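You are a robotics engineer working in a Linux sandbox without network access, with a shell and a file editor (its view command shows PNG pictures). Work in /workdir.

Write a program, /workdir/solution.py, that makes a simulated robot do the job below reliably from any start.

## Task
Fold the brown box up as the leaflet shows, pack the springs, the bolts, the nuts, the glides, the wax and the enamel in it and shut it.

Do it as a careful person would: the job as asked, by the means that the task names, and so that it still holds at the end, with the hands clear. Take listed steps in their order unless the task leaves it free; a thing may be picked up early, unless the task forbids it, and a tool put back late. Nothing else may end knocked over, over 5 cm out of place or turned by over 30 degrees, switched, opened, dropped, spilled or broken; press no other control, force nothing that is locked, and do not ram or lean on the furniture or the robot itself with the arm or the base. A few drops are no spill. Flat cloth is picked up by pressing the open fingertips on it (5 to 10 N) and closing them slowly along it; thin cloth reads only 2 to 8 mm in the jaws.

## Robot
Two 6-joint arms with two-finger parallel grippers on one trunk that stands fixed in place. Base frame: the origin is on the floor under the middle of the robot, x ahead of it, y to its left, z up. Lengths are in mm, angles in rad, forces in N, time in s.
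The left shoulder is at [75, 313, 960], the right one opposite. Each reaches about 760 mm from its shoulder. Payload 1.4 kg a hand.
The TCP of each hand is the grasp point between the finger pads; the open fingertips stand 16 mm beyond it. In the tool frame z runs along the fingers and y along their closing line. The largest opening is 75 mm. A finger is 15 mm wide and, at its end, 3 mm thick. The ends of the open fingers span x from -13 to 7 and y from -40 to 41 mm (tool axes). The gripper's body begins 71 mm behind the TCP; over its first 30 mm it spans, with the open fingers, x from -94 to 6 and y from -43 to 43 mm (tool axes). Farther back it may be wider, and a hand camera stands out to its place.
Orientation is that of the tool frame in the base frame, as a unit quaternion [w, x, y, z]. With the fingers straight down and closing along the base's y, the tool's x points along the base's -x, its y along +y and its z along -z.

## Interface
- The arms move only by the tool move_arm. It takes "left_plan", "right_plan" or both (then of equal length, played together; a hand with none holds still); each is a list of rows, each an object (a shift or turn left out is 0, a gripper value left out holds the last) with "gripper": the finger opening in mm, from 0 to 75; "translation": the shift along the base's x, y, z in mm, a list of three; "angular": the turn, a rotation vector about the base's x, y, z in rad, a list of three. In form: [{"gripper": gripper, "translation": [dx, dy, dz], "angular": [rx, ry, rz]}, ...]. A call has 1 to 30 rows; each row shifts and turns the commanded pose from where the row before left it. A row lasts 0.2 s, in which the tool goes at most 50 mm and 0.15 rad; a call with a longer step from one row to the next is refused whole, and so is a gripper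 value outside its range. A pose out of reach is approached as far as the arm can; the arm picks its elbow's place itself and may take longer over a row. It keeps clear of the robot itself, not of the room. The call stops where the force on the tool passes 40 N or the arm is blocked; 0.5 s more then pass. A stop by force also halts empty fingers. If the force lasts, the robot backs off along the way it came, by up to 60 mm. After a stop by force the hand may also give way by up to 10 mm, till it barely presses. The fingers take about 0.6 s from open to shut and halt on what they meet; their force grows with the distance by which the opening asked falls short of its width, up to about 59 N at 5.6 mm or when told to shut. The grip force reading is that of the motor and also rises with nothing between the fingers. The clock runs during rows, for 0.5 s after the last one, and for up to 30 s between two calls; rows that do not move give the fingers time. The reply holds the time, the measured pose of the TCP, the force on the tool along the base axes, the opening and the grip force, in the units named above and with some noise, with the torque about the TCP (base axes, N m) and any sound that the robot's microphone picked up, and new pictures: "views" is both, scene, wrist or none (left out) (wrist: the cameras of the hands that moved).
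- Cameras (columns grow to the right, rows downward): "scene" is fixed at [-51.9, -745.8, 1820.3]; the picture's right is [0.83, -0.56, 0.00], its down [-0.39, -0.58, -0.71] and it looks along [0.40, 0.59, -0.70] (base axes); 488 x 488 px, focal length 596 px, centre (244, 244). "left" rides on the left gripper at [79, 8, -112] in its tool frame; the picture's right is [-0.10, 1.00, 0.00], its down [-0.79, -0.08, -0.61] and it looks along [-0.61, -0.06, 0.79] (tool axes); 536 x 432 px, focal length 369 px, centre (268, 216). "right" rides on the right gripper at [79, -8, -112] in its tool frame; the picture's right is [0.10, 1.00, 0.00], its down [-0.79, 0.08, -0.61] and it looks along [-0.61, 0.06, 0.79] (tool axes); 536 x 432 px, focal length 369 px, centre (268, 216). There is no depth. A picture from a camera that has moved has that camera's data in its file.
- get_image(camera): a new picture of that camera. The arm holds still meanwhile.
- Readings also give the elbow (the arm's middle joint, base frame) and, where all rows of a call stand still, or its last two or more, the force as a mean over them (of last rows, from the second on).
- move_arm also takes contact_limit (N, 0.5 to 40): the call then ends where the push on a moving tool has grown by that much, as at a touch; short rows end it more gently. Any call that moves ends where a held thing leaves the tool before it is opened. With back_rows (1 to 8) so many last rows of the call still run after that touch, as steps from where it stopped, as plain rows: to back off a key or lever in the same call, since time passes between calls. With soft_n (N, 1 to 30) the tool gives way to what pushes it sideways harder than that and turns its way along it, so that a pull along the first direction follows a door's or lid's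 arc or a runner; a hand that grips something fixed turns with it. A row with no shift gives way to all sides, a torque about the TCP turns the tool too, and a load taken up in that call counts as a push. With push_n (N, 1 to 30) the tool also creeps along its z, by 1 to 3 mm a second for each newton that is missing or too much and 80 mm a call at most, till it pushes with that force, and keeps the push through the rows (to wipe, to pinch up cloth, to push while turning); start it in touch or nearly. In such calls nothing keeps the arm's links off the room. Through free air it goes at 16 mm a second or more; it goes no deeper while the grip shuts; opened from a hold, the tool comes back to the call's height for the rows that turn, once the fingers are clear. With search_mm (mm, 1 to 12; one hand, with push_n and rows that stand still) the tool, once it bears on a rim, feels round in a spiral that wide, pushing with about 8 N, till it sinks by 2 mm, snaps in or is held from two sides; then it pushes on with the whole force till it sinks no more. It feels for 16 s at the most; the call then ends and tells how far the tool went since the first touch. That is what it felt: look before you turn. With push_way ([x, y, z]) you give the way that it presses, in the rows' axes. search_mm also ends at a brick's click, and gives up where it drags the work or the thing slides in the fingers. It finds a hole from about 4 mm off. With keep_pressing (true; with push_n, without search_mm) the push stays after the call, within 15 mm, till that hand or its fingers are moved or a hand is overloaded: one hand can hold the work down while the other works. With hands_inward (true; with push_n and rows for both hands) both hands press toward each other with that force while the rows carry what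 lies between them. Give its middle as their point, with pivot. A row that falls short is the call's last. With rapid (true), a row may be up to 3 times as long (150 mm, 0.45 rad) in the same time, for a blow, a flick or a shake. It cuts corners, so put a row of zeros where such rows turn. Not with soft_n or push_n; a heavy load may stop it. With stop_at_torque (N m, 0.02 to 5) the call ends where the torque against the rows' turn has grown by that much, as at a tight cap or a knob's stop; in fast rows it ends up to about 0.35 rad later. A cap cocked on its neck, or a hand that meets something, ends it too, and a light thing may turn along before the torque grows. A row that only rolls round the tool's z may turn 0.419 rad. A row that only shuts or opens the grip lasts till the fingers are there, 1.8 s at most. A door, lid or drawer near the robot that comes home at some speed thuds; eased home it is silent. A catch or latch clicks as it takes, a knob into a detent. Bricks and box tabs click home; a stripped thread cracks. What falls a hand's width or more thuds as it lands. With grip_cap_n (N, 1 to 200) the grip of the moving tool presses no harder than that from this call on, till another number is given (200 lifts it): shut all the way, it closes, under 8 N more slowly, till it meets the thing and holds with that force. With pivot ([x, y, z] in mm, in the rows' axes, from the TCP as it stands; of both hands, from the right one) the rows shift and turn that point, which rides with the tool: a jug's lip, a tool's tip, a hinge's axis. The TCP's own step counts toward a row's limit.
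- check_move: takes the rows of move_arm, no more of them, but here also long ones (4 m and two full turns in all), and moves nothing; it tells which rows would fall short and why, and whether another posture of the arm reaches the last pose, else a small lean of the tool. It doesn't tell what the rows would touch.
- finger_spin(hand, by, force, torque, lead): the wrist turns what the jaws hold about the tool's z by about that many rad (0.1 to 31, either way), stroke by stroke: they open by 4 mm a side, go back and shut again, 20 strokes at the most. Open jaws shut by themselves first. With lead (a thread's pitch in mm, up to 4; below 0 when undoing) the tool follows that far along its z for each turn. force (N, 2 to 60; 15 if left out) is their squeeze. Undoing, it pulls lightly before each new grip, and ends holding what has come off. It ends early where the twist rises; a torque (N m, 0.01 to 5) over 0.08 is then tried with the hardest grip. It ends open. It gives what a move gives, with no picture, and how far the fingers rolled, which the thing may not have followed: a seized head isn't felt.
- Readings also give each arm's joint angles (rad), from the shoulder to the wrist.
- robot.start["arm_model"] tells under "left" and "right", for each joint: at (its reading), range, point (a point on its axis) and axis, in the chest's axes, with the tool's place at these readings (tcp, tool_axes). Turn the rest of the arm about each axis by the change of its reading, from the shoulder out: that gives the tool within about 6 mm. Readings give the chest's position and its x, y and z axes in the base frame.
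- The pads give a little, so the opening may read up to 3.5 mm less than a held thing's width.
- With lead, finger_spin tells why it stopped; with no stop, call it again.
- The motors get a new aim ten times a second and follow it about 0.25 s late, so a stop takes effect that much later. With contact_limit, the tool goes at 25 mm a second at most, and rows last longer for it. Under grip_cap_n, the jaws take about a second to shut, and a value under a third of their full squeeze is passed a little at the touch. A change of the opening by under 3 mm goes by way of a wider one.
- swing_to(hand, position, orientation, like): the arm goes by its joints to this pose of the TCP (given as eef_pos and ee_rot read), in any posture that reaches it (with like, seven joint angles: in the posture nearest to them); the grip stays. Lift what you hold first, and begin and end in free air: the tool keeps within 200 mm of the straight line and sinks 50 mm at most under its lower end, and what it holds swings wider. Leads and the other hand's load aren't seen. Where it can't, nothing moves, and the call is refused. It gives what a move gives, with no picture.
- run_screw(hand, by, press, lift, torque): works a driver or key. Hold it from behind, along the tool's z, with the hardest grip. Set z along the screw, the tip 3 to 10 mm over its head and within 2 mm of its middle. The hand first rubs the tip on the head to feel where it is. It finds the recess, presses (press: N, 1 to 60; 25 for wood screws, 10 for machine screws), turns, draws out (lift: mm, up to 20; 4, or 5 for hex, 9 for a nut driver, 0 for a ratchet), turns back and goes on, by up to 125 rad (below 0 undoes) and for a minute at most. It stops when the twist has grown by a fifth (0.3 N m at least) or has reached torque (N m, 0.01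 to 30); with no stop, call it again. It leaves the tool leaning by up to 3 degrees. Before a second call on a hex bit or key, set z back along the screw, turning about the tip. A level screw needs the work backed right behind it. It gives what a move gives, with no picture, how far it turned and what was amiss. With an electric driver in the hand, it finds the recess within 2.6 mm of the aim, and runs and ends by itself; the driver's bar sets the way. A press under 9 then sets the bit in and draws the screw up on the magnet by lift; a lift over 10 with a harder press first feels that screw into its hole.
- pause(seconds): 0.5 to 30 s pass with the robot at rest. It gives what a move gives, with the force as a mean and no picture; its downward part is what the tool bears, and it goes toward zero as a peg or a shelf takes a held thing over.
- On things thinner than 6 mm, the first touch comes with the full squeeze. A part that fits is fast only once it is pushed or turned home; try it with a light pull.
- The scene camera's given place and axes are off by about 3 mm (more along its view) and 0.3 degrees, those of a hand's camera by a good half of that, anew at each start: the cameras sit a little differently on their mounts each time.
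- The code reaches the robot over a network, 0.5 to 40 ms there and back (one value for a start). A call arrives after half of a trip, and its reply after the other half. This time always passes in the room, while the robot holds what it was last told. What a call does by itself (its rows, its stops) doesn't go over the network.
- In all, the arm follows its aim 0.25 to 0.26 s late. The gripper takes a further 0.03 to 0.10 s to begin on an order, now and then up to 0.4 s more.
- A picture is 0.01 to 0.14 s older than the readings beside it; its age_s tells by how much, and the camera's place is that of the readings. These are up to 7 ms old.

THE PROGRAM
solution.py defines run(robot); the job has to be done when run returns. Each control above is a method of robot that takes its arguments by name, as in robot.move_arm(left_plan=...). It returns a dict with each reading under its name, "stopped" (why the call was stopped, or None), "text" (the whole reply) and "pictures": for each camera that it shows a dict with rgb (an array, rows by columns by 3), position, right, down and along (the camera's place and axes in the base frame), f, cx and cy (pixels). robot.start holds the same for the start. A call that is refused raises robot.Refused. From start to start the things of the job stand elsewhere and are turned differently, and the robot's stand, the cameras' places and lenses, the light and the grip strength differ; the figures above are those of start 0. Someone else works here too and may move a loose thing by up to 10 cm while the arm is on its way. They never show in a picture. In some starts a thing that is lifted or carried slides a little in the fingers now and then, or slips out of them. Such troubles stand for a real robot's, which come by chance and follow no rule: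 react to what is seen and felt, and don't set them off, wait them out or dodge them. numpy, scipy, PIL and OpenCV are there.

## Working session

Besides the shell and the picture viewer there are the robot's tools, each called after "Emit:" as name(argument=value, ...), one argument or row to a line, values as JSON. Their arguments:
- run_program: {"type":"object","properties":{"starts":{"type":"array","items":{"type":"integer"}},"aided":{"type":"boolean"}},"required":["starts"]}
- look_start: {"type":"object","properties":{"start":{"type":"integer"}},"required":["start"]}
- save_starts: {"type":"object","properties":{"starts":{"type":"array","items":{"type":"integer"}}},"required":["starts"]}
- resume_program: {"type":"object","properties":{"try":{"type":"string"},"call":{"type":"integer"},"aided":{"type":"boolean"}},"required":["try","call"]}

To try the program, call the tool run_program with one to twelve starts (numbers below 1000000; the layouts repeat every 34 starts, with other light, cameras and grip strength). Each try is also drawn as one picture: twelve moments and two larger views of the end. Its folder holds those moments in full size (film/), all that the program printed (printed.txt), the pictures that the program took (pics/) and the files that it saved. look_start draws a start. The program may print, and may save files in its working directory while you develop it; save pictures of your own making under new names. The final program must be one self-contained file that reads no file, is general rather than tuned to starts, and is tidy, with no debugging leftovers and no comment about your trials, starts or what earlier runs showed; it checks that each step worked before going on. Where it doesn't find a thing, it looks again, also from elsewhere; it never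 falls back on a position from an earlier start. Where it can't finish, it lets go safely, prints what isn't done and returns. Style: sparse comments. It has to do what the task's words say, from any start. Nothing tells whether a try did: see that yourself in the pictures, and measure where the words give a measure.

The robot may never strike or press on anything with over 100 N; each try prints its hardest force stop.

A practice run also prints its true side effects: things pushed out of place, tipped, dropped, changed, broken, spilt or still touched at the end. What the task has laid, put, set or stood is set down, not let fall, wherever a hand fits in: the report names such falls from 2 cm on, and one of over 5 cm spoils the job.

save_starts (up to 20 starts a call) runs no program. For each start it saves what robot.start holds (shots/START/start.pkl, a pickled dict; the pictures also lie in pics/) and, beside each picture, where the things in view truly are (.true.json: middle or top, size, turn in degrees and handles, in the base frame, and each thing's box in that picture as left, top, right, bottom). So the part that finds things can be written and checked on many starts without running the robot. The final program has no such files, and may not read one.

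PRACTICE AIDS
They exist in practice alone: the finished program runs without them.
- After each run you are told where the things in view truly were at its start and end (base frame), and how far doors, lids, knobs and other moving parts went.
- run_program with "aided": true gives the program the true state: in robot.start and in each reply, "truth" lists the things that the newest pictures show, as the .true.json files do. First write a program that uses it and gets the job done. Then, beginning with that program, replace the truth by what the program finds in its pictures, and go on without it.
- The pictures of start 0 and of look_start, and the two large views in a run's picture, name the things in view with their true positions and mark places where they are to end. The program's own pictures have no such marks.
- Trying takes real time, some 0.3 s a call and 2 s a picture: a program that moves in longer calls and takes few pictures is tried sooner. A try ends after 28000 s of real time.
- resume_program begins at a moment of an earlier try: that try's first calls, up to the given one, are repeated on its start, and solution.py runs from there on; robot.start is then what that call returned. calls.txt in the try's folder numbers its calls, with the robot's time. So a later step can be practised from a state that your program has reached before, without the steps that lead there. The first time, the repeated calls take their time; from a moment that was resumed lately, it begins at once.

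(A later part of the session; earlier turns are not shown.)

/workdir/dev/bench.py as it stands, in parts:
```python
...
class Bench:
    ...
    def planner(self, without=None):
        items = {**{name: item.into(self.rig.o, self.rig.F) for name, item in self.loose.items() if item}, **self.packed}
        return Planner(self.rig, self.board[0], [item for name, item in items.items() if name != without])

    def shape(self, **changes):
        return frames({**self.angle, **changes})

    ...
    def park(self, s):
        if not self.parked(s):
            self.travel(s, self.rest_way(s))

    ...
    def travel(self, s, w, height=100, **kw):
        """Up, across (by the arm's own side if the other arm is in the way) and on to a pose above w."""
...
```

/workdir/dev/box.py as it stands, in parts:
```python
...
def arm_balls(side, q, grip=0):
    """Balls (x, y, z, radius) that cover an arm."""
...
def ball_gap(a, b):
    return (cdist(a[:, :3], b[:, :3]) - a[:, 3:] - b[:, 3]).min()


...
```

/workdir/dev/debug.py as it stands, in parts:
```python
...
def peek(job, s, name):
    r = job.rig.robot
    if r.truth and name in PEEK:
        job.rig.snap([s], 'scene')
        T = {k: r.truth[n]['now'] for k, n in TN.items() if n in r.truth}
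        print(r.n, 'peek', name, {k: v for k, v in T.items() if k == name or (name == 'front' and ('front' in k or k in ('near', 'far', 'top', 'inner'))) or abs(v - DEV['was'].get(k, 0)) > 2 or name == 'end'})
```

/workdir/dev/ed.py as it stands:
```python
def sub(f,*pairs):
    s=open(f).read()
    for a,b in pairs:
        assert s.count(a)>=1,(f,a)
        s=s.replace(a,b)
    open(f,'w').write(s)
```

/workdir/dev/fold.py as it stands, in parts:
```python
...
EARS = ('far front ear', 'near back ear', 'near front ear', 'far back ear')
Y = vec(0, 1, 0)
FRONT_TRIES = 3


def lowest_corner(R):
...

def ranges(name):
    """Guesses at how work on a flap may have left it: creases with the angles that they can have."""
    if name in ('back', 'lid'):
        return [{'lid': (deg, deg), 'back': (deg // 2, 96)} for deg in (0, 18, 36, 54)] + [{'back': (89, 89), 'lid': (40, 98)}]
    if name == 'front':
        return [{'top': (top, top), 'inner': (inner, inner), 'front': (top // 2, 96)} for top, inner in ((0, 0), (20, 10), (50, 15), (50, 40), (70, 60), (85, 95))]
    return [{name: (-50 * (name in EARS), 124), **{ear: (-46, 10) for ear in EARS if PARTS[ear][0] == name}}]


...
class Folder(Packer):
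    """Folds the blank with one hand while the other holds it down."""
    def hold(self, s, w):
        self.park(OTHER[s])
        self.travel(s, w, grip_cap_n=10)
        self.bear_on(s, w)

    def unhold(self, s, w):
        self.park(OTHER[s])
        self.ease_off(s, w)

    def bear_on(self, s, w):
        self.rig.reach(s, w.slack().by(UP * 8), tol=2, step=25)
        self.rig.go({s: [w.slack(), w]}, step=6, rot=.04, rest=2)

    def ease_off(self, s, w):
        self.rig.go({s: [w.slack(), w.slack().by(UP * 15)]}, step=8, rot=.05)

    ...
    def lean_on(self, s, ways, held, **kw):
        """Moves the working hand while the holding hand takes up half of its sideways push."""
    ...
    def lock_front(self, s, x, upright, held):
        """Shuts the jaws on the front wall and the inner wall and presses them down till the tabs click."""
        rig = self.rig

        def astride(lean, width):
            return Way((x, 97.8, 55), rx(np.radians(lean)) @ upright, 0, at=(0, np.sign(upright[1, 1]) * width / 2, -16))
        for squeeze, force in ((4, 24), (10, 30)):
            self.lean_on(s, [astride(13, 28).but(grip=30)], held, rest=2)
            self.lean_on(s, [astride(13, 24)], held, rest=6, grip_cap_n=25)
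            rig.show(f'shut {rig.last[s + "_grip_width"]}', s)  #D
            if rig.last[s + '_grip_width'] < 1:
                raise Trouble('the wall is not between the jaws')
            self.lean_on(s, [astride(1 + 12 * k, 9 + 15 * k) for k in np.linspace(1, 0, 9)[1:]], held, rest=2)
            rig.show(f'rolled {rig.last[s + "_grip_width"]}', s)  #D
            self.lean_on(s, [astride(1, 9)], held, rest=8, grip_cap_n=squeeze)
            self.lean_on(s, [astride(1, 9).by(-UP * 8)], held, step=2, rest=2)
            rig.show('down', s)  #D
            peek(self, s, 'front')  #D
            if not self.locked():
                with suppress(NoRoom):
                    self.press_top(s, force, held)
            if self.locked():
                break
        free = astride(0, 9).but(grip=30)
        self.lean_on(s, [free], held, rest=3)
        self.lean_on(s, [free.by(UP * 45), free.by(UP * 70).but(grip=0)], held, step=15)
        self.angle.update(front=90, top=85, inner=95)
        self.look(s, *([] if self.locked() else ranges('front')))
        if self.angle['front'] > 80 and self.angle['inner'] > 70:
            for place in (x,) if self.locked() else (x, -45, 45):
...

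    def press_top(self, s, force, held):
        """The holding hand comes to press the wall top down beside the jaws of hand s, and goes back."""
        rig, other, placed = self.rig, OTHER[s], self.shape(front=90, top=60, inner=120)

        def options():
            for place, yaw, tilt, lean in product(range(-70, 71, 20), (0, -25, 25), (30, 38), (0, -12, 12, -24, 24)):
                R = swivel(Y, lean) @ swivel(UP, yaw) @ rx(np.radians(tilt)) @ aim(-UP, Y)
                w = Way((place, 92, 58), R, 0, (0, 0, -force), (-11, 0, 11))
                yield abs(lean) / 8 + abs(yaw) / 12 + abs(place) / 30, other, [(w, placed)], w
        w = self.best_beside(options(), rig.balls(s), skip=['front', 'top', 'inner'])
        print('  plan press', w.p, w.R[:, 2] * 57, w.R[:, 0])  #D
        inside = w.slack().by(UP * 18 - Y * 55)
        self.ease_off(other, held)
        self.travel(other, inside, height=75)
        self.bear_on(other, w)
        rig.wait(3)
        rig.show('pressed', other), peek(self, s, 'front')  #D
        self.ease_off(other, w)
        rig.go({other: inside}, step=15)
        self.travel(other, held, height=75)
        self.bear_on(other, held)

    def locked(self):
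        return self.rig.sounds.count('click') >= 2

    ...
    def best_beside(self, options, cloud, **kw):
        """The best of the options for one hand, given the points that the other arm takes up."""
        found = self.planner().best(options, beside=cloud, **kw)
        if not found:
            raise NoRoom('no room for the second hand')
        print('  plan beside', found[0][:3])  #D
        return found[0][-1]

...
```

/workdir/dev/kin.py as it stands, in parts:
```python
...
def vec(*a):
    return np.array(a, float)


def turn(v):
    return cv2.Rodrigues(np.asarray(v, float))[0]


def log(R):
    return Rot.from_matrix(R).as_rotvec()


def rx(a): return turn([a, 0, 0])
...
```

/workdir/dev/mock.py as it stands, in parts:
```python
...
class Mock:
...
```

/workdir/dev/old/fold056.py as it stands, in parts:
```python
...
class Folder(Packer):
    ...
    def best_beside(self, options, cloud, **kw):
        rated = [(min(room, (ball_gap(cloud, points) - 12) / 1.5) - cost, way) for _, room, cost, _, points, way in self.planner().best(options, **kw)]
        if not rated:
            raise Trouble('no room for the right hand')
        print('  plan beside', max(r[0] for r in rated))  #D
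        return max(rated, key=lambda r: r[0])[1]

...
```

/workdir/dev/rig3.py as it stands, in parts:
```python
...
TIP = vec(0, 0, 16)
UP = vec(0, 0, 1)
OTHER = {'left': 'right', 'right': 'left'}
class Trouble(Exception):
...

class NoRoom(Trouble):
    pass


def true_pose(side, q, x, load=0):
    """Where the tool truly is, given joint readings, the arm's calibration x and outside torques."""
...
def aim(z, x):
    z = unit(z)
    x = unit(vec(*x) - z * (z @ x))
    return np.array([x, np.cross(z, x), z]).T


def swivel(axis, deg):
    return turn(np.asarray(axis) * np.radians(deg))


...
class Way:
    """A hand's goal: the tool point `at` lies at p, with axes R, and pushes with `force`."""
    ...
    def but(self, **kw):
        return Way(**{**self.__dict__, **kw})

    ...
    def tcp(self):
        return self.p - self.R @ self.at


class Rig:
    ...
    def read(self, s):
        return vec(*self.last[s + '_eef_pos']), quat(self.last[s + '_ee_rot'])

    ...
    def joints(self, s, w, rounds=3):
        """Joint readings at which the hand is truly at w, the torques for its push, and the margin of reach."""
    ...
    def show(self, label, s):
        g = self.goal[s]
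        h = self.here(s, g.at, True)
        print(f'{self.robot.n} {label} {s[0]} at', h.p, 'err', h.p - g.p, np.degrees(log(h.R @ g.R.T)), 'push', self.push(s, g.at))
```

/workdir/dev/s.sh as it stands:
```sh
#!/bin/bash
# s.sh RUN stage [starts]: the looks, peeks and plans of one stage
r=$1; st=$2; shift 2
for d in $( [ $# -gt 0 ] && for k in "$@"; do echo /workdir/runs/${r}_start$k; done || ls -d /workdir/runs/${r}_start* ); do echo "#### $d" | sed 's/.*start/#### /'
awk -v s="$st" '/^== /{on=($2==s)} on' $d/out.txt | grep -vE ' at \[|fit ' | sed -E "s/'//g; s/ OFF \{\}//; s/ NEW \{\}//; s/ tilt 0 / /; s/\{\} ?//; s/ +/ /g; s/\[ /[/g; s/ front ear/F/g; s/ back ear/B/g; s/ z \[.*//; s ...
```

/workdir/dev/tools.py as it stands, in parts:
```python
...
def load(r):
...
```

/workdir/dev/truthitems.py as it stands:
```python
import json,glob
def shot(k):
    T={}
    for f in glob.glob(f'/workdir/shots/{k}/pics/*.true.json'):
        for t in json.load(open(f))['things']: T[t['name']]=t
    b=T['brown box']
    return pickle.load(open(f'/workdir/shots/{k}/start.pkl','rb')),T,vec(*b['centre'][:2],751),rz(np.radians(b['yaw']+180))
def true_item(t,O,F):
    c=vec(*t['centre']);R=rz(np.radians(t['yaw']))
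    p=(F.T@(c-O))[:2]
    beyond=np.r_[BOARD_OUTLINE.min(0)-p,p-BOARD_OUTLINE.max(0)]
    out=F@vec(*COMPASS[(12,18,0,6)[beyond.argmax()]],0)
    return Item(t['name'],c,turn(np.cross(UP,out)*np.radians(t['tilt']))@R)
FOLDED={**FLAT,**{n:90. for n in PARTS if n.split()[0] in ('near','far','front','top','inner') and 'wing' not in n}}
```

```bash
cd /workdir/dev; export OMP_NUM_THREADS=1 OPENBLAS_NUM_THREADS=1; grep -h "plan roll" ../runs/056_start*/out.txt /tmp/d6_{4,7,0,9}.txt | cut -c1-200; cat > t41.py <<'EOF'
exec(open('mock.py').read());exec(open('truthitems.py').read())
S,T,O,F=shot(4);r=Mock(S);job=Folder(r);job.board=job.rig.o,job.rig.F=O,F;job.rig.wall=O[1]+525
rig=job.rig
job.angle.update(near=88,far=88,front=90,top=60,inner=120,**{e:88 for e in EARS})
placed=job.shape()
for facing in (1,-1):
  for lean0 in (0,):
    up=swivel(Y,lean0)@aim(-UP,(facing,0,0))
    pin=Way((0,97.8,47),up,0,at=(0,np.sign(up[1,1])*4.5,-16))
    q,_,m=rig.joints('left',pin)
    cloud=arm_balls('left',q,9)
    print('facing',facing,'margin',m)
    pl=job.planner()
    res=[]
    for place, yaw, tilt, lean in product(range(-70, 71, 20), (0, -25, 25,-50,50), (22,30, 38), (0, -12, 12, -24, 24)):
        R = swivel(Y, lean) @ swivel(UP, yaw) @ rx(np.radians(tilt)) @ aim(-UP, Y)
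        w = Way((place, 92, 58), R, 0, (0, 0, -24), (-11, 0, 11))
        room,c=pl.room('right',w,placed,skip=['front','top','inner'])
        res.append((room,-99 if c is None else ball_gap(c,cloud),place,yaw,tilt,lean))
    print('best room',sorted(res)[-3:])
    print('best gap',sorted([x for x in res if x[0]>-3],key=lambda x:x[1])[-6:])
EOF
python3 t41.py
```

```text
  plan roll left room 9.9 z [  0.   -9.9 -56.1] x [-1.  0.  0.] [-25.  204.8  19.4] hold [  0. -45.   3.] [  9.4  11.4 -55.1] [-0.8  0.6  0. ]
  plan roll left room 12.9 z [  0.   -9.9 -56.1] x [-1.  0.  0.] [  0.  128.1  86.2] hold [  0. -45.   3.] [  9.3  11.4 -55.1] [-0.8  0.6  0. ]
  plan roll left room 12.8 z [  0.   -9.9 -56.1] x [-1.  0.  0.] [  0.  130.   75.2] hold [  0. -45.   3.] [  9.4  11.4 -55.1] [-0.8  0.6  0. ]
  plan roll left room 14.4 z [ 11.9  -9.7 -54.9] x [-1.  -0.  -0.2] [  0.  130.4  74.8] hold [-30. -45.   3.] [  0.6  14.7 -55.1] [-0.8  0.6  0.1]
  plan roll left room 12.5 z [  0.   -9.9 -56.1] x [-1.  0.  0.] [  0.  130.4  74.8] hold [  0. -45.   3.] [  9.4  11.4 -55.1] [-0.8  0.6 -0. ]
  plan roll left room 12.4 z [  0.   -9.9 -56.1] x [-1.  0.  0.] [  0.  130.2  75. ] hold [  0. -45.   3.] [  9.3  11.4 -55.1] [-0.8  0.6  0. ]
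  plan roll left room 14.1 z [  0.   -9.9 -56.1] x [-1.  0.  0.] [  0.  204.4  21.5] hold [  0. -45.   3.] [ 20.2  17.5 -50.3] [-0.9  0.1 -0.3]
  plan roll left room 14.2 z [  0.   -9.9 -56.1] x [-1.  0.  0.] [ 25.  204.2  22.6] hold [  0. -45.   3.] [ 20.9  16.7 -50.3] [-0.9  0.2 -0.3]
  plan roll left room 14.5 z [  0.   -9.9 -56.1] x [-1.  0.  0.] [25.  92.5 61.6] hold [  0. -45.   3.] [ 20.8  16.9 -50.3] [-0.9  0.2 -0.3]
  plan roll left room 14.2 z [  0.   -9.9 -56.1] x [-1.  0.  0.] [25.  93.5 59.9] hold [  0. -45.   3.] [ 20.5  17.2 -50.3] [-0.9  0.1 -0.3]
  plan roll left room 13.9 z [  0.   -9.9 -56.1] x [-1.  0.  0.] [25.  90.9 64. ] hold [  0. -45.   3.] [ 20.3  17.5 -50.3] [-0.9  0.1 -0.3]
  plan roll left room 10.4 z [  0.   -9.9 -56.1] x [-1.  0.  0.] [ 0.  92.1 63.2] hold [  0. -45.   3.] [ 20.   17.7 -50.3] [-0.9  0.1 -0.3]
  plan roll left room 11.2 z [  0.   -9.9 -56.1] x [-1.  0.  0.] [ 0.  95.9 61. ] hold [-30. -45.   3.] [-14.7  31.9 -44.9] [ 0.6 -0.5 -0.6]
  plan roll left room 13.9 z [  0.   -9.9 -56.1] x [-1.  0.  0.] [  0.  205.1  17.6] hold [  0. -45.   3.] [ 19.4  18.4 -50.3] [-0.9  0.1 -0.3]
  plan roll left room 13.8 z [  0.   -9.9 -56.1] x [-1.  0.  0.] [  0.  113.8  82. ] hold [  0. -45.   3.] [ 19.5  18.3 -50.3] [-0.9  0.1 -0.3]
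  plan roll left room 14.2 z [  0.   -9.9 -56.1] x [-1.  0.  0.] [  0.  105.8  84.6] hold [  0. -45.   3.] [ 19.5  18.4 -50.3] [-0.9  0.1 -0.3]
  plan roll left room 13.1 z [  0.   -9.9 -56.1] x [-1.  0.  0.] [  0.  123.6  88.6] hold [  0. -45.   3.] [ 19.5  18.3 -50.3] [-0.9  0.1 -0.3]
  plan roll left room 12.2 z [  0.   -9.9 -56.1] x [-1.  0.  0.] [  0.  138.1  69.2] hold [-30. -20.   3.] [ 26.1   5.9 -50.3] [-0.7  0.7 -0.3]
  plan roll left room 12.0 z [  0.   -9.9 -56.1] x [-1.  0.  0.] [  0. 139.  68.] hold [  0. -45.   3.] [  6.9  34.4 -44.9] [-0.7 -0.5 -0.5]
  plan roll left room 14.6 z [  0.   -9.9 -56.1] x [-1.  0.  0.] [  0.  204.8  19.4] hold [-30. -45.   3.] [ 14.6   2.3 -55.1] [-0.7  0.7 -0.1]
  plan roll left room 14.9 z [ 11.9  -9.7 -54.9] x [-1.  -0.  -0.2] [ 0.  98.7 71.2] hold [  0. -45.   3.] [ 19.9  17.9 -50.3] [-0.9  0.1 -0.3]
  plan roll left room 15.0 z [  0.   -9.9 -56.1] x [-1.  0.  0.] [ 0.  93.6 65.9] hold [-30. -45.   3.] [ 14.6   2.4 -55.1] [-0.7  0.7 -0.1]
  plan roll left room 14.5 z [ 11.9  -9.7 -54.9] x [-1.  -0.  -0.2] [ 0.  95.3 53.7] hold [  0. -45.   3.] [ 19.9  17.9 -50.3] [-0.9  0.1 -0.3]
  plan roll left room 13.7 z [  0.   -9.9 -56.1] x [-1.  0.  0.] [ 0.  94.9 56.2] hold [-30. -45.   3.] [ 14.6   2.3 -55.1] [-0.7  0.7 -0.1]
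  plan roll left room 14.6 z [  0.   -9.9 -56.1] x [-1.  0.  0.] [-25.   95.4  56.1] hold [-30. -45.   3.] [ 10.6  10.2 -55.1] [-0.7  0.7  0. ]
  plan roll left room 13.2 z [  0.   -9.9 -56.1] x [-1.  0.  0.] [  0.  204.8  19.2] hold [-30. -45.   3.] [  2.8  14.5 -55.1] [-0.7  0.7  0.1]
  plan roll left room 14.6 z [  0.   -9.9 -56.1] x [-1.  0.  0.] [  0.  101.5  73.1] hold [  0. -45.   3.] [ 20.   17.8 -50.3] [-0.9  0.1 -0.3]
  plan roll left room 14.4 z [  0.   -9.9 -56.1] x [-1.  0.  0.] [ 0.  97.5 69.1] hold [  0. -45.   3.] [ 19.8  18.  -50.3] [-0.9  0.1 -0.3]
  plan roll left room 13.8 z [  0.   -9.9 -56.1] x [-1.  0.  0.] [ 0.  97.5 70.5] hold [  0. -45.   3.] [ 19.8  18.  -50.3] [-0.9  0.1 -0.3]
  plan roll left room 13.8 z [  0.   -9.9 -56.1] x [-1.  0.  0.] [ 0.  97.6 70.1] hold [  0. -45.   3.] [ 19.8  18.  -50.3] [-0.9  0.1 -0.3]
  plan roll left room 13.2 z [  0.   -9.9 -56.1] x [-1.  0.  0.] [ 0.  97.6 70.2] hold [-30. -45.   3.] [ 10.4  10.4 -55.1] [-0.7  0.7 -0. ]
  plan roll left room 14.9 z [  0.   -9.9 -56.1] x [-1.  0.  0.] [  0.  204.8  19.2] hold [  0. -45.   3.] [ 16.   21.4 -50.3] [-0.9 -0.1 -0.3]
  plan roll left room 14.9 z [  0.   -9.9 -56.1] x [-1.  0.  0.] [  0.  111.9  80.5] hold [  0. -45.   3.] [ 16.1  21.3 -50.3] [-0.9 -0.1 -0.3]
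  plan roll left room 14.9 z [  0.   -9.9 -56.1] x [-1.  0.  0.] [  0.  108.4  80.9] hold [  0. -45.   3.] [ 16.2  21.3 -50.3] [-0.9 -0.1 -0.3]
  plan roll left room 11.4 z [  0.   -9.9 -56.1] x [-1.  0.  0.] [  0.  205.1  16.7] hold [  0. -45.   3.] [ 20.5  17.2 -50.3] [-0.9  0.1 -0.3]
  plan roll left room 13.9 z [  0.   -9.9 -56.1] x [-1.  0.  0.] [ 0.  95.9 53.9] hold [  0. -45.   3.] [ 20.4  17.3 -50.3] [-0.9  0.1 -0.3]
  plan roll left room 12.2 z [  0.   -9.9 -56.1] x [-1.  0.  0.] [ 0.  94.9 55.8] hold [-30. -45.   3.] [ 10.7  10.2 -55.1] [-0.7  0.7  0. ]
  plan roll left room 10.2 z [  0.   -9.9 -56.1] x [-1.  0.  0.] [ 0.  94.5 55. ] hold [-30. -45.   3.] [ 10.5  10.3 -55.1] [-0.7  0.7  0. ]
  plan roll left room 8.8 z [  0.   -9.9 -56.1] x [-1.  0.  0.] [ 0.  94.5 55.6] hold [-30. -45.   3.] [ 10.4  10.5 -55.1] [-0.7  0.7 -0. ]
  plan roll left room 14.4 z [ 11.9  -9.7 -54.9] x [-1.  -0.  -0.2] [25.  94.5 55.6] hold [  0. -45.   3.] [ 19.5  18.3 -50.3] [-0.9  0.1 -0.3]
  plan roll left room 14.9 z [  0.   -9.9 -56.1] x [-1.  0.  0.] [ 25.  205.   18.3] hold [-30. -45.   3.] [ 14.6   2.2 -55.1] [-0.7  0.7 -0.1]
  plan roll left room 13.3 z [  0.   -9.9 -56.1] x [-1.  0.  0.] [ 0.  96.  57.3] hold [  0. -45.   3.] [ 20.3  17.5 -50.3] [-0.9  0.1 -0.3]
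  plan roll left room 13.7 z [  0.   -9.9 -56.1] x [-1.  0.  0.] [ 0.  94.6 56.9] hold [  0. -45.   3.] [ 20.1  17.6 -50.3] [-0.9  0.1 -0.3]
  plan roll left room 15.0 z [  0.   -9.9 -56.1] x [-1.  0.  0.] [25.  95.8 54.1] hold [-30. -45.   3.] [ 14.6   2.2 -55.1] [-0.7  0.7 -0.1]
  plan roll left room 15.0 z [  0.   -9.9 -56.1] x [-1.  0.  0.] [25.  94.4 56.7] hold [-30. -45.   3.] [ 14.5   2.5 -55.1] [-0.7  0.7 -0.1]
  plan roll left room 15.0 z [  0.   -9.9 -56.1] x [-1.  0.  0.] [25.  94.5 56. ] hold [-30. -45.   3.] [ 14.5   2.7 -55.1] [-0.7  0.7 -0.1]
  plan roll left room 15.0 z [  0.   -9.9 -56.1] x [-1.  0.  0.] [  0.  203.7  25.1] hold [-30. -45.   3.] [  9.9  10.9 -55.1] [-0.7  0.7  0. ]
  plan roll left room 14.9 z [  0.   -9.9 -56.1] x [-1.  0.  0.] [  0.  103.8  76.9] hold [-30. -45.   3.] [ 10.   10.9 -55.1] [-0.7  0.7  0. ]
  plan roll left room 14.0 z [  0.   -9.9 -56.1] x [-1.  0.  0.] [  0.  204.8  19.7] hold [  0. -45.   3.] [ 19.2  18.6 -50.3] [-0.9  0.1 -0.3]
  plan roll left room 12.7 z [  0.   -9.9 -56.1] x [-1.  0.  0.] [ 0.  95.9 59.2] hold [-30. -45.   3.] [ 10.1  10.7 -55.1] [-0.7  0.7 -0. ]
  plan roll left room 15.0 z [  0.   -9.9 -56.1] x [-1.  0.  0.] [25.  96.1 56.5] hold [-30. -45.   3.] [ 14.4   3.  -55.1] [-0.7  0.7 -0.1]
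  plan roll left room 13.5 z [  0.   -9.9 -56.1] x [-1.  0.  0.] [ 0.  96.6 57. ] hold [  0. -45.   3.] [ 19.2  18.6 -50.3] [-0.9  0.1 -0.3]
  plan roll left room 14.4 z [  0.   -9.9 -56.1] x [-1.  0.  0.] [ 0.  94.9 52.9] hold [  0. -45.   3.] [ 19.2  18.7 -50.3] [-0.9  0.1 -0.3]
  plan roll left room 14.6 z [  0.   -9.9 -56.1] x [-1.  0.  0.] [ 0.  95.4 56.5] hold [-30. -45.   3.] [ 10.   10.9 -55.1] [-0.7  0.7  0. ]
  plan roll left room 13.3 z [  0.   -9.9 -56.1] x [-1.  0.  0.] [  0.  205.   18.3] hold [  0. -45.   3.] [ 22.1  15.  -50.3] [-0.9  0.2 -0.3]
  plan roll left room 13.3 z [  0.   -9.9 -56.1] x [-1.  0.  0.] [ 0.  99.3 69. ] hold [  0. -45.   3.] [ 26.8  -0.4 -50.3] [-0.5  0.8 -0.3]
  plan roll left room 13.8 z [  0.   -9.9 -56.1] x [-1.  0.  0.] [ 0.  99.2 68.3] hold [  0. -45.   3.] [ -8.5  34.  -44.9] [ 0.5 -0.6 -0.6]
  plan roll left room 13.6 z [  0.   -9.9 -56.1] x [-1.  0.  0.] [ 0.  94.7 63. ] hold [  0. -45.   3.] [ 22.   15.2 -50.3] [-0.9  0.2 -0.3]
  plan roll left room 13.8 z [  0.   -9.9 -56.1] x [-1.  0.  0.] [ 0.  94.8 58.6] hold [  0. -45.   3.] [ -8.8  34.  -44.9] [ 0.5 -0.6 -0.6]
  plan roll left room 13.6 z [  0.   -9.9 -56.1] x [-1.  0.  0.] [ 0.  91.  48.9] hold [  0. -45.   3.] [ 21.9  15.4 -50.3] [-0.9  0.2 -0.3]
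  plan roll left room 14.9 z [  0.   -9.9 -56.1] x [-1.  0.  0.] [  0.  204.9  19.1] hold [  0. -45.   3.] [ 20.1  17.6 -50.3] [-0.9  0.1 -0.3]
  plan roll left room 14.9 z [  0.   -9.9 -56.1] x [-1.  0.  0.] [  0.  204.9  19.1] hold [  0. -45.   3.] [ 19.1  18.7 -50.3] [-0.9  0.1 -0.3]
  plan roll left room 14.9 z [  0.   -9.9 -56.1] x [-1.  0.  0.] [  0.  204.9  19.1] hold [  0. -45.   3.] [ 18.3  19.5 -50.3] [-0.9  0.  -0.3]
  plan roll left room 13.7 z [  0.   -9.9 -56.1] x [-1.  0.  0.] [  0.  204.9  19.1] hold [  0. -45.   3.] [ 21.2  16.4 -50.3] [-0.9  0.2 -0.3]
facing 1 margin -0.6145105179700647
best room [(np.float64(38.501300182772766), np.float64(-67.18733197989624), -70, 50, 22, -24), (np.float64(39.24292769305547), np.float64(-53.94923191990941), -70, 50, 38, -24), (np.float64(40.875528878463854), np.float64(-58.150855948457746), -70, 50, 30, -24)]
best gap [(np.float64(18.15613837242205), np.float64(-28.763329468427166), -30, 25, 38, -24), (np.float64(12.093663149471713), np.float64(-27.70884871153352), -70, 25, 38, -24), (np.float64(4.564499785530112), np.float64(-26.597926291024883), 10, 25, 30, 0), (np.float64(9.234539821331555), np.float64(-25.946758510355394), -70, 25, 38, -12), (np.float64(15.202315689758382), np.float64(-24.915242755912722), -50, 25, 38, -24), (np.float64(5.704712681806768), np.float64(-24.0993992591344), 50, 25, 30, -12)]
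facing -1 margin 0.6697664741854397
best room [(np.float64(38.501300182772766), np.float64(-33.607771709598715), -70, 50, 22, -24), (np.float64(39.24292769305547), np.float64(-24.729172140795484), -70, 50, 38, -24), (np.float64(40.875528878463854), np.float64(-23.11975201776097), -70, 50, 30, -24)]
best gap [(np.float64(15.065827185974001), np.float64(-8.52852782788279), -30, 25, 30, -24), (np.float64(8.890563492174518), np.float64(-7.458932580623767), -70, 25, 30, -24), (np.float64(7.240232328542007), np.float64(-6.12804814915139), -70, 25, 30, -12), (np.float64(12.059984999103524), np.float64(-5.039409711026735), -50, 25, 30, -24), (np.float64(15.202315689758382), np.float64(3.9592978954425675), -50, 25, 38, -24), (np.float64(12.093663149471713), np.float64(5.0690090702752215), -70, 25, 38, -24)]
```

```bash
cd /workdir/dev; export OMP_NUM_THREADS=1 OPENBLAS_NUM_THREADS=1; cat > t41.py <<'EOF'
exec(open('mock.py').read());exec(open('truthitems.py').read())
S,T,O,F=shot(4);r=Mock(S);job=Folder(r);job.board=job.rig.o,job.rig.F=O,F;job.rig.wall=O[1]+525
rig=job.rig
job.angle.update(near=88,far=88,front=90,top=60,inner=120,**{e:88 for e in EARS})
placed=job.shape()
for bx,by in ((360,38),(410,52),(465,50),(460,152),(360,152)):
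  rig.o=vec(bx,by,751);job.board=(rig.o,F);rig.wall=by+525
  pl=job.planner()
  res=[]
  for place, yaw, tilt, lean in product((-70,-50,-30), (0, 20,40,-20,-40), (30, 38,44), (0, -12, -24, -36)):
        R = swivel(Y, lean) @ swivel(UP, yaw) @ rx(np.radians(tilt)) @ aim(-UP, Y)
        w = Way((place, 92, 58), R, 0, (0, 0, -24), (-11, 0, 11))
        room,c=pl.room('right',w,placed,skip=['front','top','inner'])
        if room>0: res.append((round(room),c,place,yaw,tilt,lean))
  for px in (0,25,45):
    up=aim(-UP,(-1,0,0))
    pin=Way((px,97.8,47),up,0,at=(0,np.sign(up[1,1])*4.5,-16))
    rm,cloud=pl.room('left',pin,placed,skip=['front','top','inner'])
    g=sorted([(int(ball_gap(x[1],cloud)),x[0],*x[2:]) for x in res])
    print(bx,by,px,'room',round(rm),g[-5:])
EOF
time python3 t41.py
```

```text
360 38 0 room 5 [(2, 9, -30, 20, 38, -36), (5, 11, -30, 20, 44, -36), (9, 1, -50, 20, 44, -24), (9, 3, -50, 20, 38, -36), (18, 8, -50, 20, 44, -36)]
360 38 25 room 5 [(7, 9, -30, 20, 38, -36), (12, 5, -30, 20, 44, -24), (13, 8, -50, 20, 44, -36), (15, 1, -50, 20, 44, -24), (16, 11, -30, 20, 44, -36)]
360 38 45 room 5 [(10, 3, -50, 20, 38, -36), (13, 1, -50, 20, 44, -24), (13, 11, -30, 20, 44, -36), (15, 5, -30, 20, 44, -24), (15, 8, -50, 20, 44, -36)]
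410 52 0 room 5 [(9, 7, -50, 20, 44, -24), (9, 11, -50, 20, 38, -36), (13, 11, -70, 20, 44, -36), (17, 4, -70, 20, 44, -24), (18, 14, -50, 20, 44, -36)]
410 52 25 room 5 [(13, 4, -70, 20, 44, -24), (13, 14, -50, 20, 44, -36), (15, 7, -50, 20, 44, -24), (16, 11, -70, 20, 44, -36), (16, 16, -30, 20, 44, -36)]
410 52 45 room 5 [(16, 14, -50, 20, 44, -36), (17, 4, -70, 20, 30, -36), (17, 4, -70, 20, 44, -24), (20, 8, -70, 20, 38, -36), (23, 11, -70, 20, 44, -36)]
465 50 0 room 5 [(8, 11, -70, 20, 38, -24), (9, 19, -50, 20, 38, -36), (13, 18, -70, 20, 44, -36), (17, 13, -70, 20, 44, -24), (18, 21, -50, 20, 44, -36)]
465 50 25 room 5 [(13, 13, -70, 20, 44, -24), (13, 21, -50, 20, 44, -36), (16, 15, -50, 20, 44, -24), (16, 18, -70, 20, 44, -36), (17, 23, -30, 20, 44, -36)]
465 50 45 room 5 [(16, 21, -50, 20, 44, -36), (17, 13, -70, 20, 30, -36), (17, 13, -70, 20, 44, -24), (20, 16, -70, 20, 38, -36), (23, 18, -70, 20, 44, -36)]
460 152 0 room 5 [(6, 5, -70, 20, 38, -36), (8, 1, -50, 20, 44, -24), (9, 8, -50, 20, 38, -36), (14, 7, -70, 20, 44, -36), (19, 9, -50, 20, 44, -36)]
460 152 25 room 5 [(11, 5, -70, 20, 38, -36), (14, 9, -50, 20, 44, -36), (16, 1, -50, 20, 44, -24), (16, 7, -70, 20, 44, -36), (17, 11, -30, 20, 44, -36)]
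460 152 45 room 5 [(16, 4, -30, 20, 44, -24), (16, 9, -50, 20, 44, -36), (17, 2, -70, 20, 30, -36), (20, 5, -70, 20, 38, -36), (24, 7, -70, 20, 44, -36)]
360 152 0 room 5 [(-6, 23, -50, 40, 44, -36), (-4, 22, -70, 40, 44, -24), (-3, 11, -50, 40, 38, -36), (-3, 20, -70, 40, 38, -24), (-2, 3, -70, 40, 44, -36)]
360 152 25 room 5 [(-4, 22, -50, 40, 38, -24), (-4, 23, -50, 40, 44, -36), (-4, 29, -30, 40, 38, -36), (-4, 32, -30, 40, 44, -36), (-1, 24, -50, 40, 44, -24)]
360 152 45 room 5 [(-4, 24, -50, 40, 44, -24), (-4, 32, -30, 40, 44, -36), (-2, 3, -70, 40, 44, -36), (-2, 18, -70, 40, 44, -12), (-1, 16, -30, 40, 44, -24)]
real	0m2.658s
user	0m2.577s
sys	0m0.080s
```

```bash
cd /workdir/dev; export OMP_NUM_THREADS=1 OPENBLAS_NUM_THREADS=1; cat kin.py | sed -n 1,82p; cat > t42.py <<'EOF'
exec(open('mock.py').read());exec(open('truthitems.py').read())
S,T,O,F=shot(4);r=Mock(S);job=Folder(r);job.board=job.rig.o,job.rig.F=O,F;job.rig.wall=O[1]+525
rig=job.rig
for bx,by in ((360,38),(410,52),(435,50),(465,50),(460,152),(360,152)):
  rig.o=vec(bx,by,751);job.board=(rig.o,F);rig.wall=by+525
  out=[]
  for th in (0,15,20,25,30):
    for x in (-75,):
      R=swivel(Y,th)@aim(-UP,(-1,0,0))
      q,_,m=rig.joints('left',Way((x,93,15),R,9))
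      out.append((th,round(m,2),int(np.degrees(q[3]))))
  print(bx,by,R[:,2],out)
EOF
python3 t42.py
```

```text
import re
from contextlib import suppress
from copy import copy
from functools import lru_cache
from itertools import product

import numpy as np
import cv2
from scipy.ndimage import gaussian_filter1d as smooth
from scipy.optimize import least_squares
from scipy.spatial.distance import cdist
from scipy.spatial.transform import Rotation as Rot

DOWN = np.diag([-1.0, 1.0, -1.0])
LIMITS = np.array([[-2.58, 3.02], [-1.535, 2.059], [0.035, 3.054], [-1.535, 1.535], [0.035, 3.106], [-2.059, 2.059]])
UPPER, FORE, FORE_BEND, WRIST = 264.0, 252.3, 0.2403, 74.0
TCP_OFF = np.array([44.0, 0.0, 166.4])
SIGN = {'left': 1.0, 'right': -1.0}


def vec(*a):
    return np.array(a, float)


def turn(v):
    return cv2.Rodrigues(np.asarray(v, float))[0]


def log(R):
    return Rot.from_matrix(R).as_rotvec()


def rx(a): return turn([a, 0, 0])
def ry(a): return turn([0, a, 0])
def rz(a): return turn([0, 0, a])


def quat(q):
    return Rot.from_quat([q[1], q[2], q[3], q[0]]).as_matrix()


def chain(side, q):
    """Joint points, joint axes, TCP and tool axes for six joint angles."""
    s = SIGN[side]
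    A = rz(-s * q[0])
    up, out, n = A[:, 2], A[:, 0], A[:, 1]
    p1 = vec(60, 300 * s, 960)
    p2 = p1 + 20 * out
    p3 = p2 + UPPER * (np.sin(q[1]) * out + np.cos(q[1]) * up)
    a = q[1] + q[2] - FORE_BEND
    p4 = p3 + FORE * (np.sin(a) * out + np.cos(a) * up)
    B = A @ ry(q[1] + q[2] + q[3])
    p5 = p4 + WRIST * B[:, 2]
    C = B @ rx(-s * (q[4] - np.pi / 2))
    R = C @ rz(-s * q[5])
    axes = np.array([-s * up, n, n, n, -s * B[:, 0], -s * C[:, 2]])
    return np.array([p1, p2, p3, p4, p5, p5]), axes, p5 + R @ TCP_OFF, R


def fk(side, q):
    return chain(side, q)[2:]


def ik(side, p, R):
    """Joint angles for a tool pose and the margin (rad) to the nearest limit; below 0 it is out of reach."""
    s = SIGN[side]
    w = p - R @ TCP_OFF - vec(60, 300 * s, 960)
    az = np.arctan2(w[1], w[0])
    A = rz(az)
    z = A.T @ R[:, 2]
    pitch = np.arctan2(z[0], z[2]) % (2 * np.pi)
    yaw = -np.arcsin(np.clip(z[1], -1, 1))
    M = (A @ ry(pitch) @ rx(yaw)).T @ R
    r = np.hypot(w[0], w[1]) - 20 - WRIST * np.sin(pitch)
    h = w[2] - WRIST * np.cos(pitch)
    d = np.hypot(r, h)
    bend = np.arccos(np.clip((d * d - UPPER ** 2 - FORE ** 2) / (2 * UPPER * FORE), -1, 1))
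    q2 = np.arctan2(r, h) - np.arctan2(FORE * np.sin(bend), UPPER + FORE * np.cos(bend))
    q3 = bend + FORE_BEND
    q = vec(-s * az, q2, q3, pitch - q2 - q3, np.pi / 2 - s * yaw, -s * np.arctan2(M[1, 0], M[0, 0]))
    margin = min((q - LIMITS[:, 0]).min(), (LIMITS[:, 1] - q).min(), (UPPER + FORE - 6 - d) / 150)
    return q, margin
360 38 [-0.5  0.  -0.9] [(0, np.float64(0.94), 32), (15, np.float64(0.68), 49), (20, np.float64(0.58), 54), (25, np.float64(0.48), 60), (30, np.float64(0.38), 66)]
410 52 [-0.5  0.  -0.9] [(0, np.float64(0.9), 36), (15, np.float64(0.57), 55), (20, np.float64(0.45), 62), (25, np.float64(0.34), 68), (30, np.float64(0.22), 75)]
435 50 [-0.5  0.  -0.9] [(0, np.float64(0.84), 39), (15, np.float64(0.49), 59), (20, np.float64(0.37), 66), (25, np.float64(0.24), 73), (30, np.float64(0.11), 81)]
465 50 [-0.5  0.  -0.9] [(0, np.float64(0.78), 43), (15, np.float64(0.39), 65), (20, np.float64(0.25), 73), (25, np.float64(0.11), 81), (30, np.float64(-0.07), 91)]
460 152 [-0.5  0.  -0.9] [(0, np.float64(0.86), 38), (15, np.float64(0.48), 60), (20, np.float64(0.35), 67), (25, np.float64(0.22), 75), (30, np.float64(0.08), 83)]
360 152 [-0.5  0.  -0.9] [(0, np.float64(0.75), 28), (15, np.float64(0.74), 45), (20, np.float64(0.64), 51), (25, np.float64(0.54), 57), (30, np.float64(0.44), 62)]
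```

```bash
cd /workdir/dev; export OMP_NUM_THREADS=1 OPENBLAS_NUM_THREADS=1; cat > e1.py <<'EOF'
from ed import sub
s=open('fold.py').read()
a=s.index('    def press_top'); b=s.index('    def locked')
s=s[:a]+'''    def press_top(self, s, start, held):
        """Leans the hand over, its jaws astride the walls, till the gripper's body presses the wall top down."""
        rig, m = self.rig, -np.sign(start.R[0, 0])
        leans = [Way((m * 40, 93, 57), swivel(Y, m * deg) @ aim(-UP, (-m, 0, 0)), 0, at=RAIL) for deg in (28, 26, 24)]
        w = next((v for v in leans if rig.joints(s, v, 1)[2] > .1), leans[-1])
        over = [v.but(grip=12) for v in between(start, w.by(UP * 9), 6)]
        self.lean_on(s, over, held, step=8, rest=2)
        rig.show('over', s), peek(self, s, 'front')  #D
        for force in (20, 32):
            if not self.locked():
                self.lean_on(s, [w, w.but(force=(0, -2, -force))], held, step=3, rest=5, grip_cap_n=4)
                rig.show(f'pressed {rig.last[s + "_grip_width"]}', s), peek(self, s, 'front')  #D
        self.lean_on(s, [w] + over[::-1], held, step=8)

'''+s[b:]
open('fold.py','w').write(s)
sub('fold.py',
("        for squeeze, force in ((4, 24), (10, 30)):\n", "        for squeeze in (4, 10):\n"),
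("""                with suppress(NoRoom):
                    self.press_top(s, force, held)
""", """                self.press_top(s, astride(1, 9).by(-UP * 6), held)
"""),
("""        self.travel(s, w, grip_cap_n=10)
        self.bear_on(s, w)

    def unhold(self, s, w):
        self.park(OTHER[s])
        self.ease_off(s, w)

    def bear_on(self, s, w):
""", """        self.travel(s, w, grip_cap_n=10)
"""),
("""    def ease_off(self, s, w):
""", """    def unhold(self, s, w):
        self.park(OTHER[s])
"""),
("raise NoRoom('no room for the second hand')", "raise Trouble('no room for the right hand')"),
("FRONT_TRIES = 3\n", "FRONT_TRIES = 3\nRAIL = vec(-88.5, 0, -72)\n"),
("def ranges(name):", '''def between(a, b, n):
    """n ways that lead the fingertips from a to b."""
    start, end = a.tcp() + a.R @ TIP, b.tcp() + b.R @ TIP
    return [Way(start + (end - start) * k, turn(log(b.R @ a.R.T) * k) @ a.R) for k in np.linspace(0, 1, n)]


def ranges(name):'''),
)
sub('rig3.py', ("\n\nclass NoRoom(Trouble):\n    pass\n", ""))
EOF
python3 e1.py; rm e1.py; sed -n 28,48p fold.py; python3 - <<'EOF'
import pickle
for k in (0,3,4,5,7,9,10,12,13,15,16,17):
    f=open(f'/workdir/runs/056_start{k}/log.pkl','rb'); n,name,kw,o=pickle.load(f); print(k,o['left_eef_pos'])
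EOF
./s.sh 056 front 4 7 | cut -c1-220 | head -70
```

```text
    return [{name: (-50 * (name in EARS), 124), **{ear: (-46, 10) for ear in EARS if PARTS[ear][0] == name}}]


def places_on(name):
    """Where along a flap's edge a finger can work."""
    return (0, -25, 25) if name == 'front' else (0, -20, 20, -38, 38) if 'wing' in name else (0, -30, 30, -60, 60)


class Folder(Packer):
    """Folds the blank with one hand while the other holds it down."""

    def hold(self, s, w):
        self.park(OTHER[s])
        self.travel(s, w, grip_cap_n=10)
        self.rig.reach(s, w.slack().by(UP * 8), tol=2, step=25)
        self.rig.go({s: [w.slack(), w]}, step=6, rot=.04, rest=2)

    def unhold(self, s, w):
        self.park(OTHER[s])
        self.rig.go({s: [w.slack(), w.slack().by(UP * 15)]}, step=8, rot=.05)

0 [230.0, 496.5, 962.7]
3 [270.4, 446.2, 964.2]
4 [315.2, 114.3, 988.0]
5 [322.5, 230.7, 963.6]
7 [267.1, 450.3, 963.0]
9 [257.4, 460.3, 1021.6]
10 [313.7, 120.1, 994.6]
12 [296.2, 157.5, 1004.5]
13 [294.4, 161.5, 1026.8]
15 [334.9, 209.0, 964.1]
16 [254.8, 101.0, 1010.8]
17 [335.7, 278.3, 963.8]
#### 4
== front 251 832 cpu 134 05:51:23
 plan front left room 15.0 place 0
257 look 179 0.84 err [2.5 0.7] -0.5 
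268 look 148 0.81 err [2.6 1.2] -0.4 {front: 11/9.5 s12}
 plan roll left room 14.9
275 look 165 0.84 err [2.8 0.4] -0.6 
 STOP stopped in row 3 (left hand): the held thing left the tool; the comman []
326 look 154 0.92 err [2.3 -1.5] 0.3 {top: 60/33.7 s0, inner: 57/72.0 s0, front: 47/52.5 s16} OFF {farF: 81/86.9} NEW {farF: 86.9}
 plan roll left room 13.3
333 look 140 0.65 err [1.8 -0.2] 0.1 OFF {top: 56/33.6, inner: 53/71.9, farF: 83/86.9}
 STOP stopped in row 9 (left hand): the held thing left the tool; the comman []
374 look 149 0.75 err [2.6 0.3] -0.2 {top: 59/33.5 s0, inner: 59/74.1 s0, front: 48/52.5 s8} OFF {nearF: 90/85.8, farF: 84/89.5}
 plan roll left room 13.7
381 look 150 0.67 err [3.2 0.2] -0.2 OFF {top: 56/33.5, inner: 56/74.1, nearF: 90/85.8, nearB: 84/88.1, farB: 86/90.5}
418 look 158 0.79 err [2.3 -2 ] 0.7 {top: 63/32.9 s0, inner: 60/77.0 s0, front: 46/52.5 s12} OFF {nearF: 90/85.8, nearB: 84/88.0, farF: 84/89.5}
 plan roll left room 15.0
425 look 156 0.78 err [2.4 0.4] -0.5 OFF {top: 57/32.8, inner: 55/77.0, nearF: 90/85.8}
462 look 159 0.89 err [2.6 0.4] 0.4 {top: 60/32.8 s0, inner: 58/77.6 s0, front: 48/52.5 s13} OFF {nearB: 83/88.0} NEW {nearF: 89.5}
 plan roll left room 15.0
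470 look 144 0.75 err [2.6 0.7] 0.3 OFF {top: 55/32.8, inner: 56/77.6, nearF: 90/85.8, nearB: 83/88.0} NEW {nearF: 85.8}
 STOP stopped in row 11 (left hand): the held thing left the tool; the comma []
511 look 158 0.89 err [1.9 -1 ] 0.5 {top: 61/33.0 s0, inner: 58/77.8 s0, front: 48/52.5 s13} OFF {nearF: 90/85.8}
 plan roll left room 15.0
518 look 152 0.75 err [2.5 0.2] 0.5 OFF {top: 56/33.0, inner: 56/77.8, nearF: 90/85.8, nearB: 83/87.9, farF: 82/86.7}
 STOP stopped in row 8 (left hand): the held thing left the tool; the comman []
557 look 149 0.87 err [2.9 -0.3] 0.0 {top: 61/32.6 s0, inner: 59/77.8 s0, front: 48/52.5 s15} OFF {nearF: 90/85.8, nearB: 82/87.8, farF: 81/86.5}
!! front the front wall does not lock
563 peek end {near: 84.9, far: 82.2, front: 52.3, top: 32.6, inner: 77.7, back: 0.0, lid: -0.0, flap: 0.0, near wing: 0.0, far wing: 0.0, nearF: 85.8, nearB: 87.8, farF: 
#### 7
== front 238 774 cpu 140 05:50:13
 plan front left room 14.9 place 0
244 look 179 0.85 err [2 0.1] -0.9 
256 look 144 0.86 err [2.7 1.8] -0.7 {front: 11/9.3 s11}
 plan roll left room 14.0
263 look 197 0.84 err [2.1 1 ] -0.9 
311 look 133 0.70 err [2.7 -1.5] -0.7 {top: 58/36.3 s0, inner: 56/71.8 s0, front: 48/52.5 s10}
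 plan roll left room 12.7
318 look 132 0.76 err [0.7 -0.2] -0.9 OFF {top: 54/36.3, inner: 53/71.7}
 STOP stopped in row 5 (left hand): the held thing left the tool; the comman []
357 look 119 0.86 err [2.1 -1 ] -0.7 {top: 60/31.5 s0, inner: 59/74.1 s0, front: 46/52.5 s10}
 plan roll left room 15.0
364 look 155 0.83 err [0.5 0.4] -0.8 OFF {top: 52/31.5, inner: 54/74.1, nearF: 92/87.1}
399 look 139 0.92 err [2.4 -0.9] -0.2 {top: 60/31.4 s0, inner: 57/75.4 s0, front: 46/52.5 s15} OFF {nearF: 92/87.1} NEW {far: 85.7}
 plan roll left room 13.5
406 look 129 0.72 err [1.3 -0.5] -0.4 OFF {top: 56/31.4, inner: 53/75.4, nearF: 93/87.1} NEW {far: 81.7}
 STOP stopped in row 3 (left hand): the held thing left the tool; the comman []
 STOP stopped in row 3 (left hand): the held thing left the tool; the comman []
448 look 128 0.75 err [2.6 -1.4] -0.4 {top: 61/31.7 s0, inner: 64/75.4 s0, front: 46/52.5 s12} OFF {nearF: 93/87.1}
 plan roll left room 14.4
455 look 123 0.64 err [1.4 0 ] -0.3 OFF {top: 61/31.7, inner: 64/75.4, nearF: 93/87.1, farB: 83/87.0}
 STOP stopped in row 3 (left hand): the held thing left the tool; the comman []
 STOP stopped in row 8 (left hand): the held thing left the tool; the comman []
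496 look 131 0.78 err [2.1 -0.8] -0.7 {top: 58/31.4 s0, inner: 60/75.6 s0, front: 47/52.5 s10} OFF {nearF: 93/87.1, farB: 83/86.9}
 plan roll left room 14.6
504 look 140 0.77 err [0.6 0 ] -0.6 OFF {top: 53/31.4, inner: 55/75.5, nearF: 94/87.1}
 STOP stopped in row 3 (left hand): the held thing left the tool; the comman []
 STOP stopped in row 3 (left hand): the held thing left the tool; the comman []
 STOP stopped in row 3 (left hand): the held thing left the tool; the comman []
548 look 125 0.86 err [2 -0.7] -0.6 {top: 59/31.7 s0, inner: 58/75.6 s0, front: 48/52.5 s11} OFF {nearF: 94/87.1}
!! front the front wall does not lock
554 peek end {near: 84.0, far: 81.7, front: 52.5, top: 31.7, inner: 75.6, back: 0.2, lid: -0.2, flap: 0.0, near wing: 0.0, far wing: -0.0, nearF: 87.1, nearB: 86.0, farF:
```

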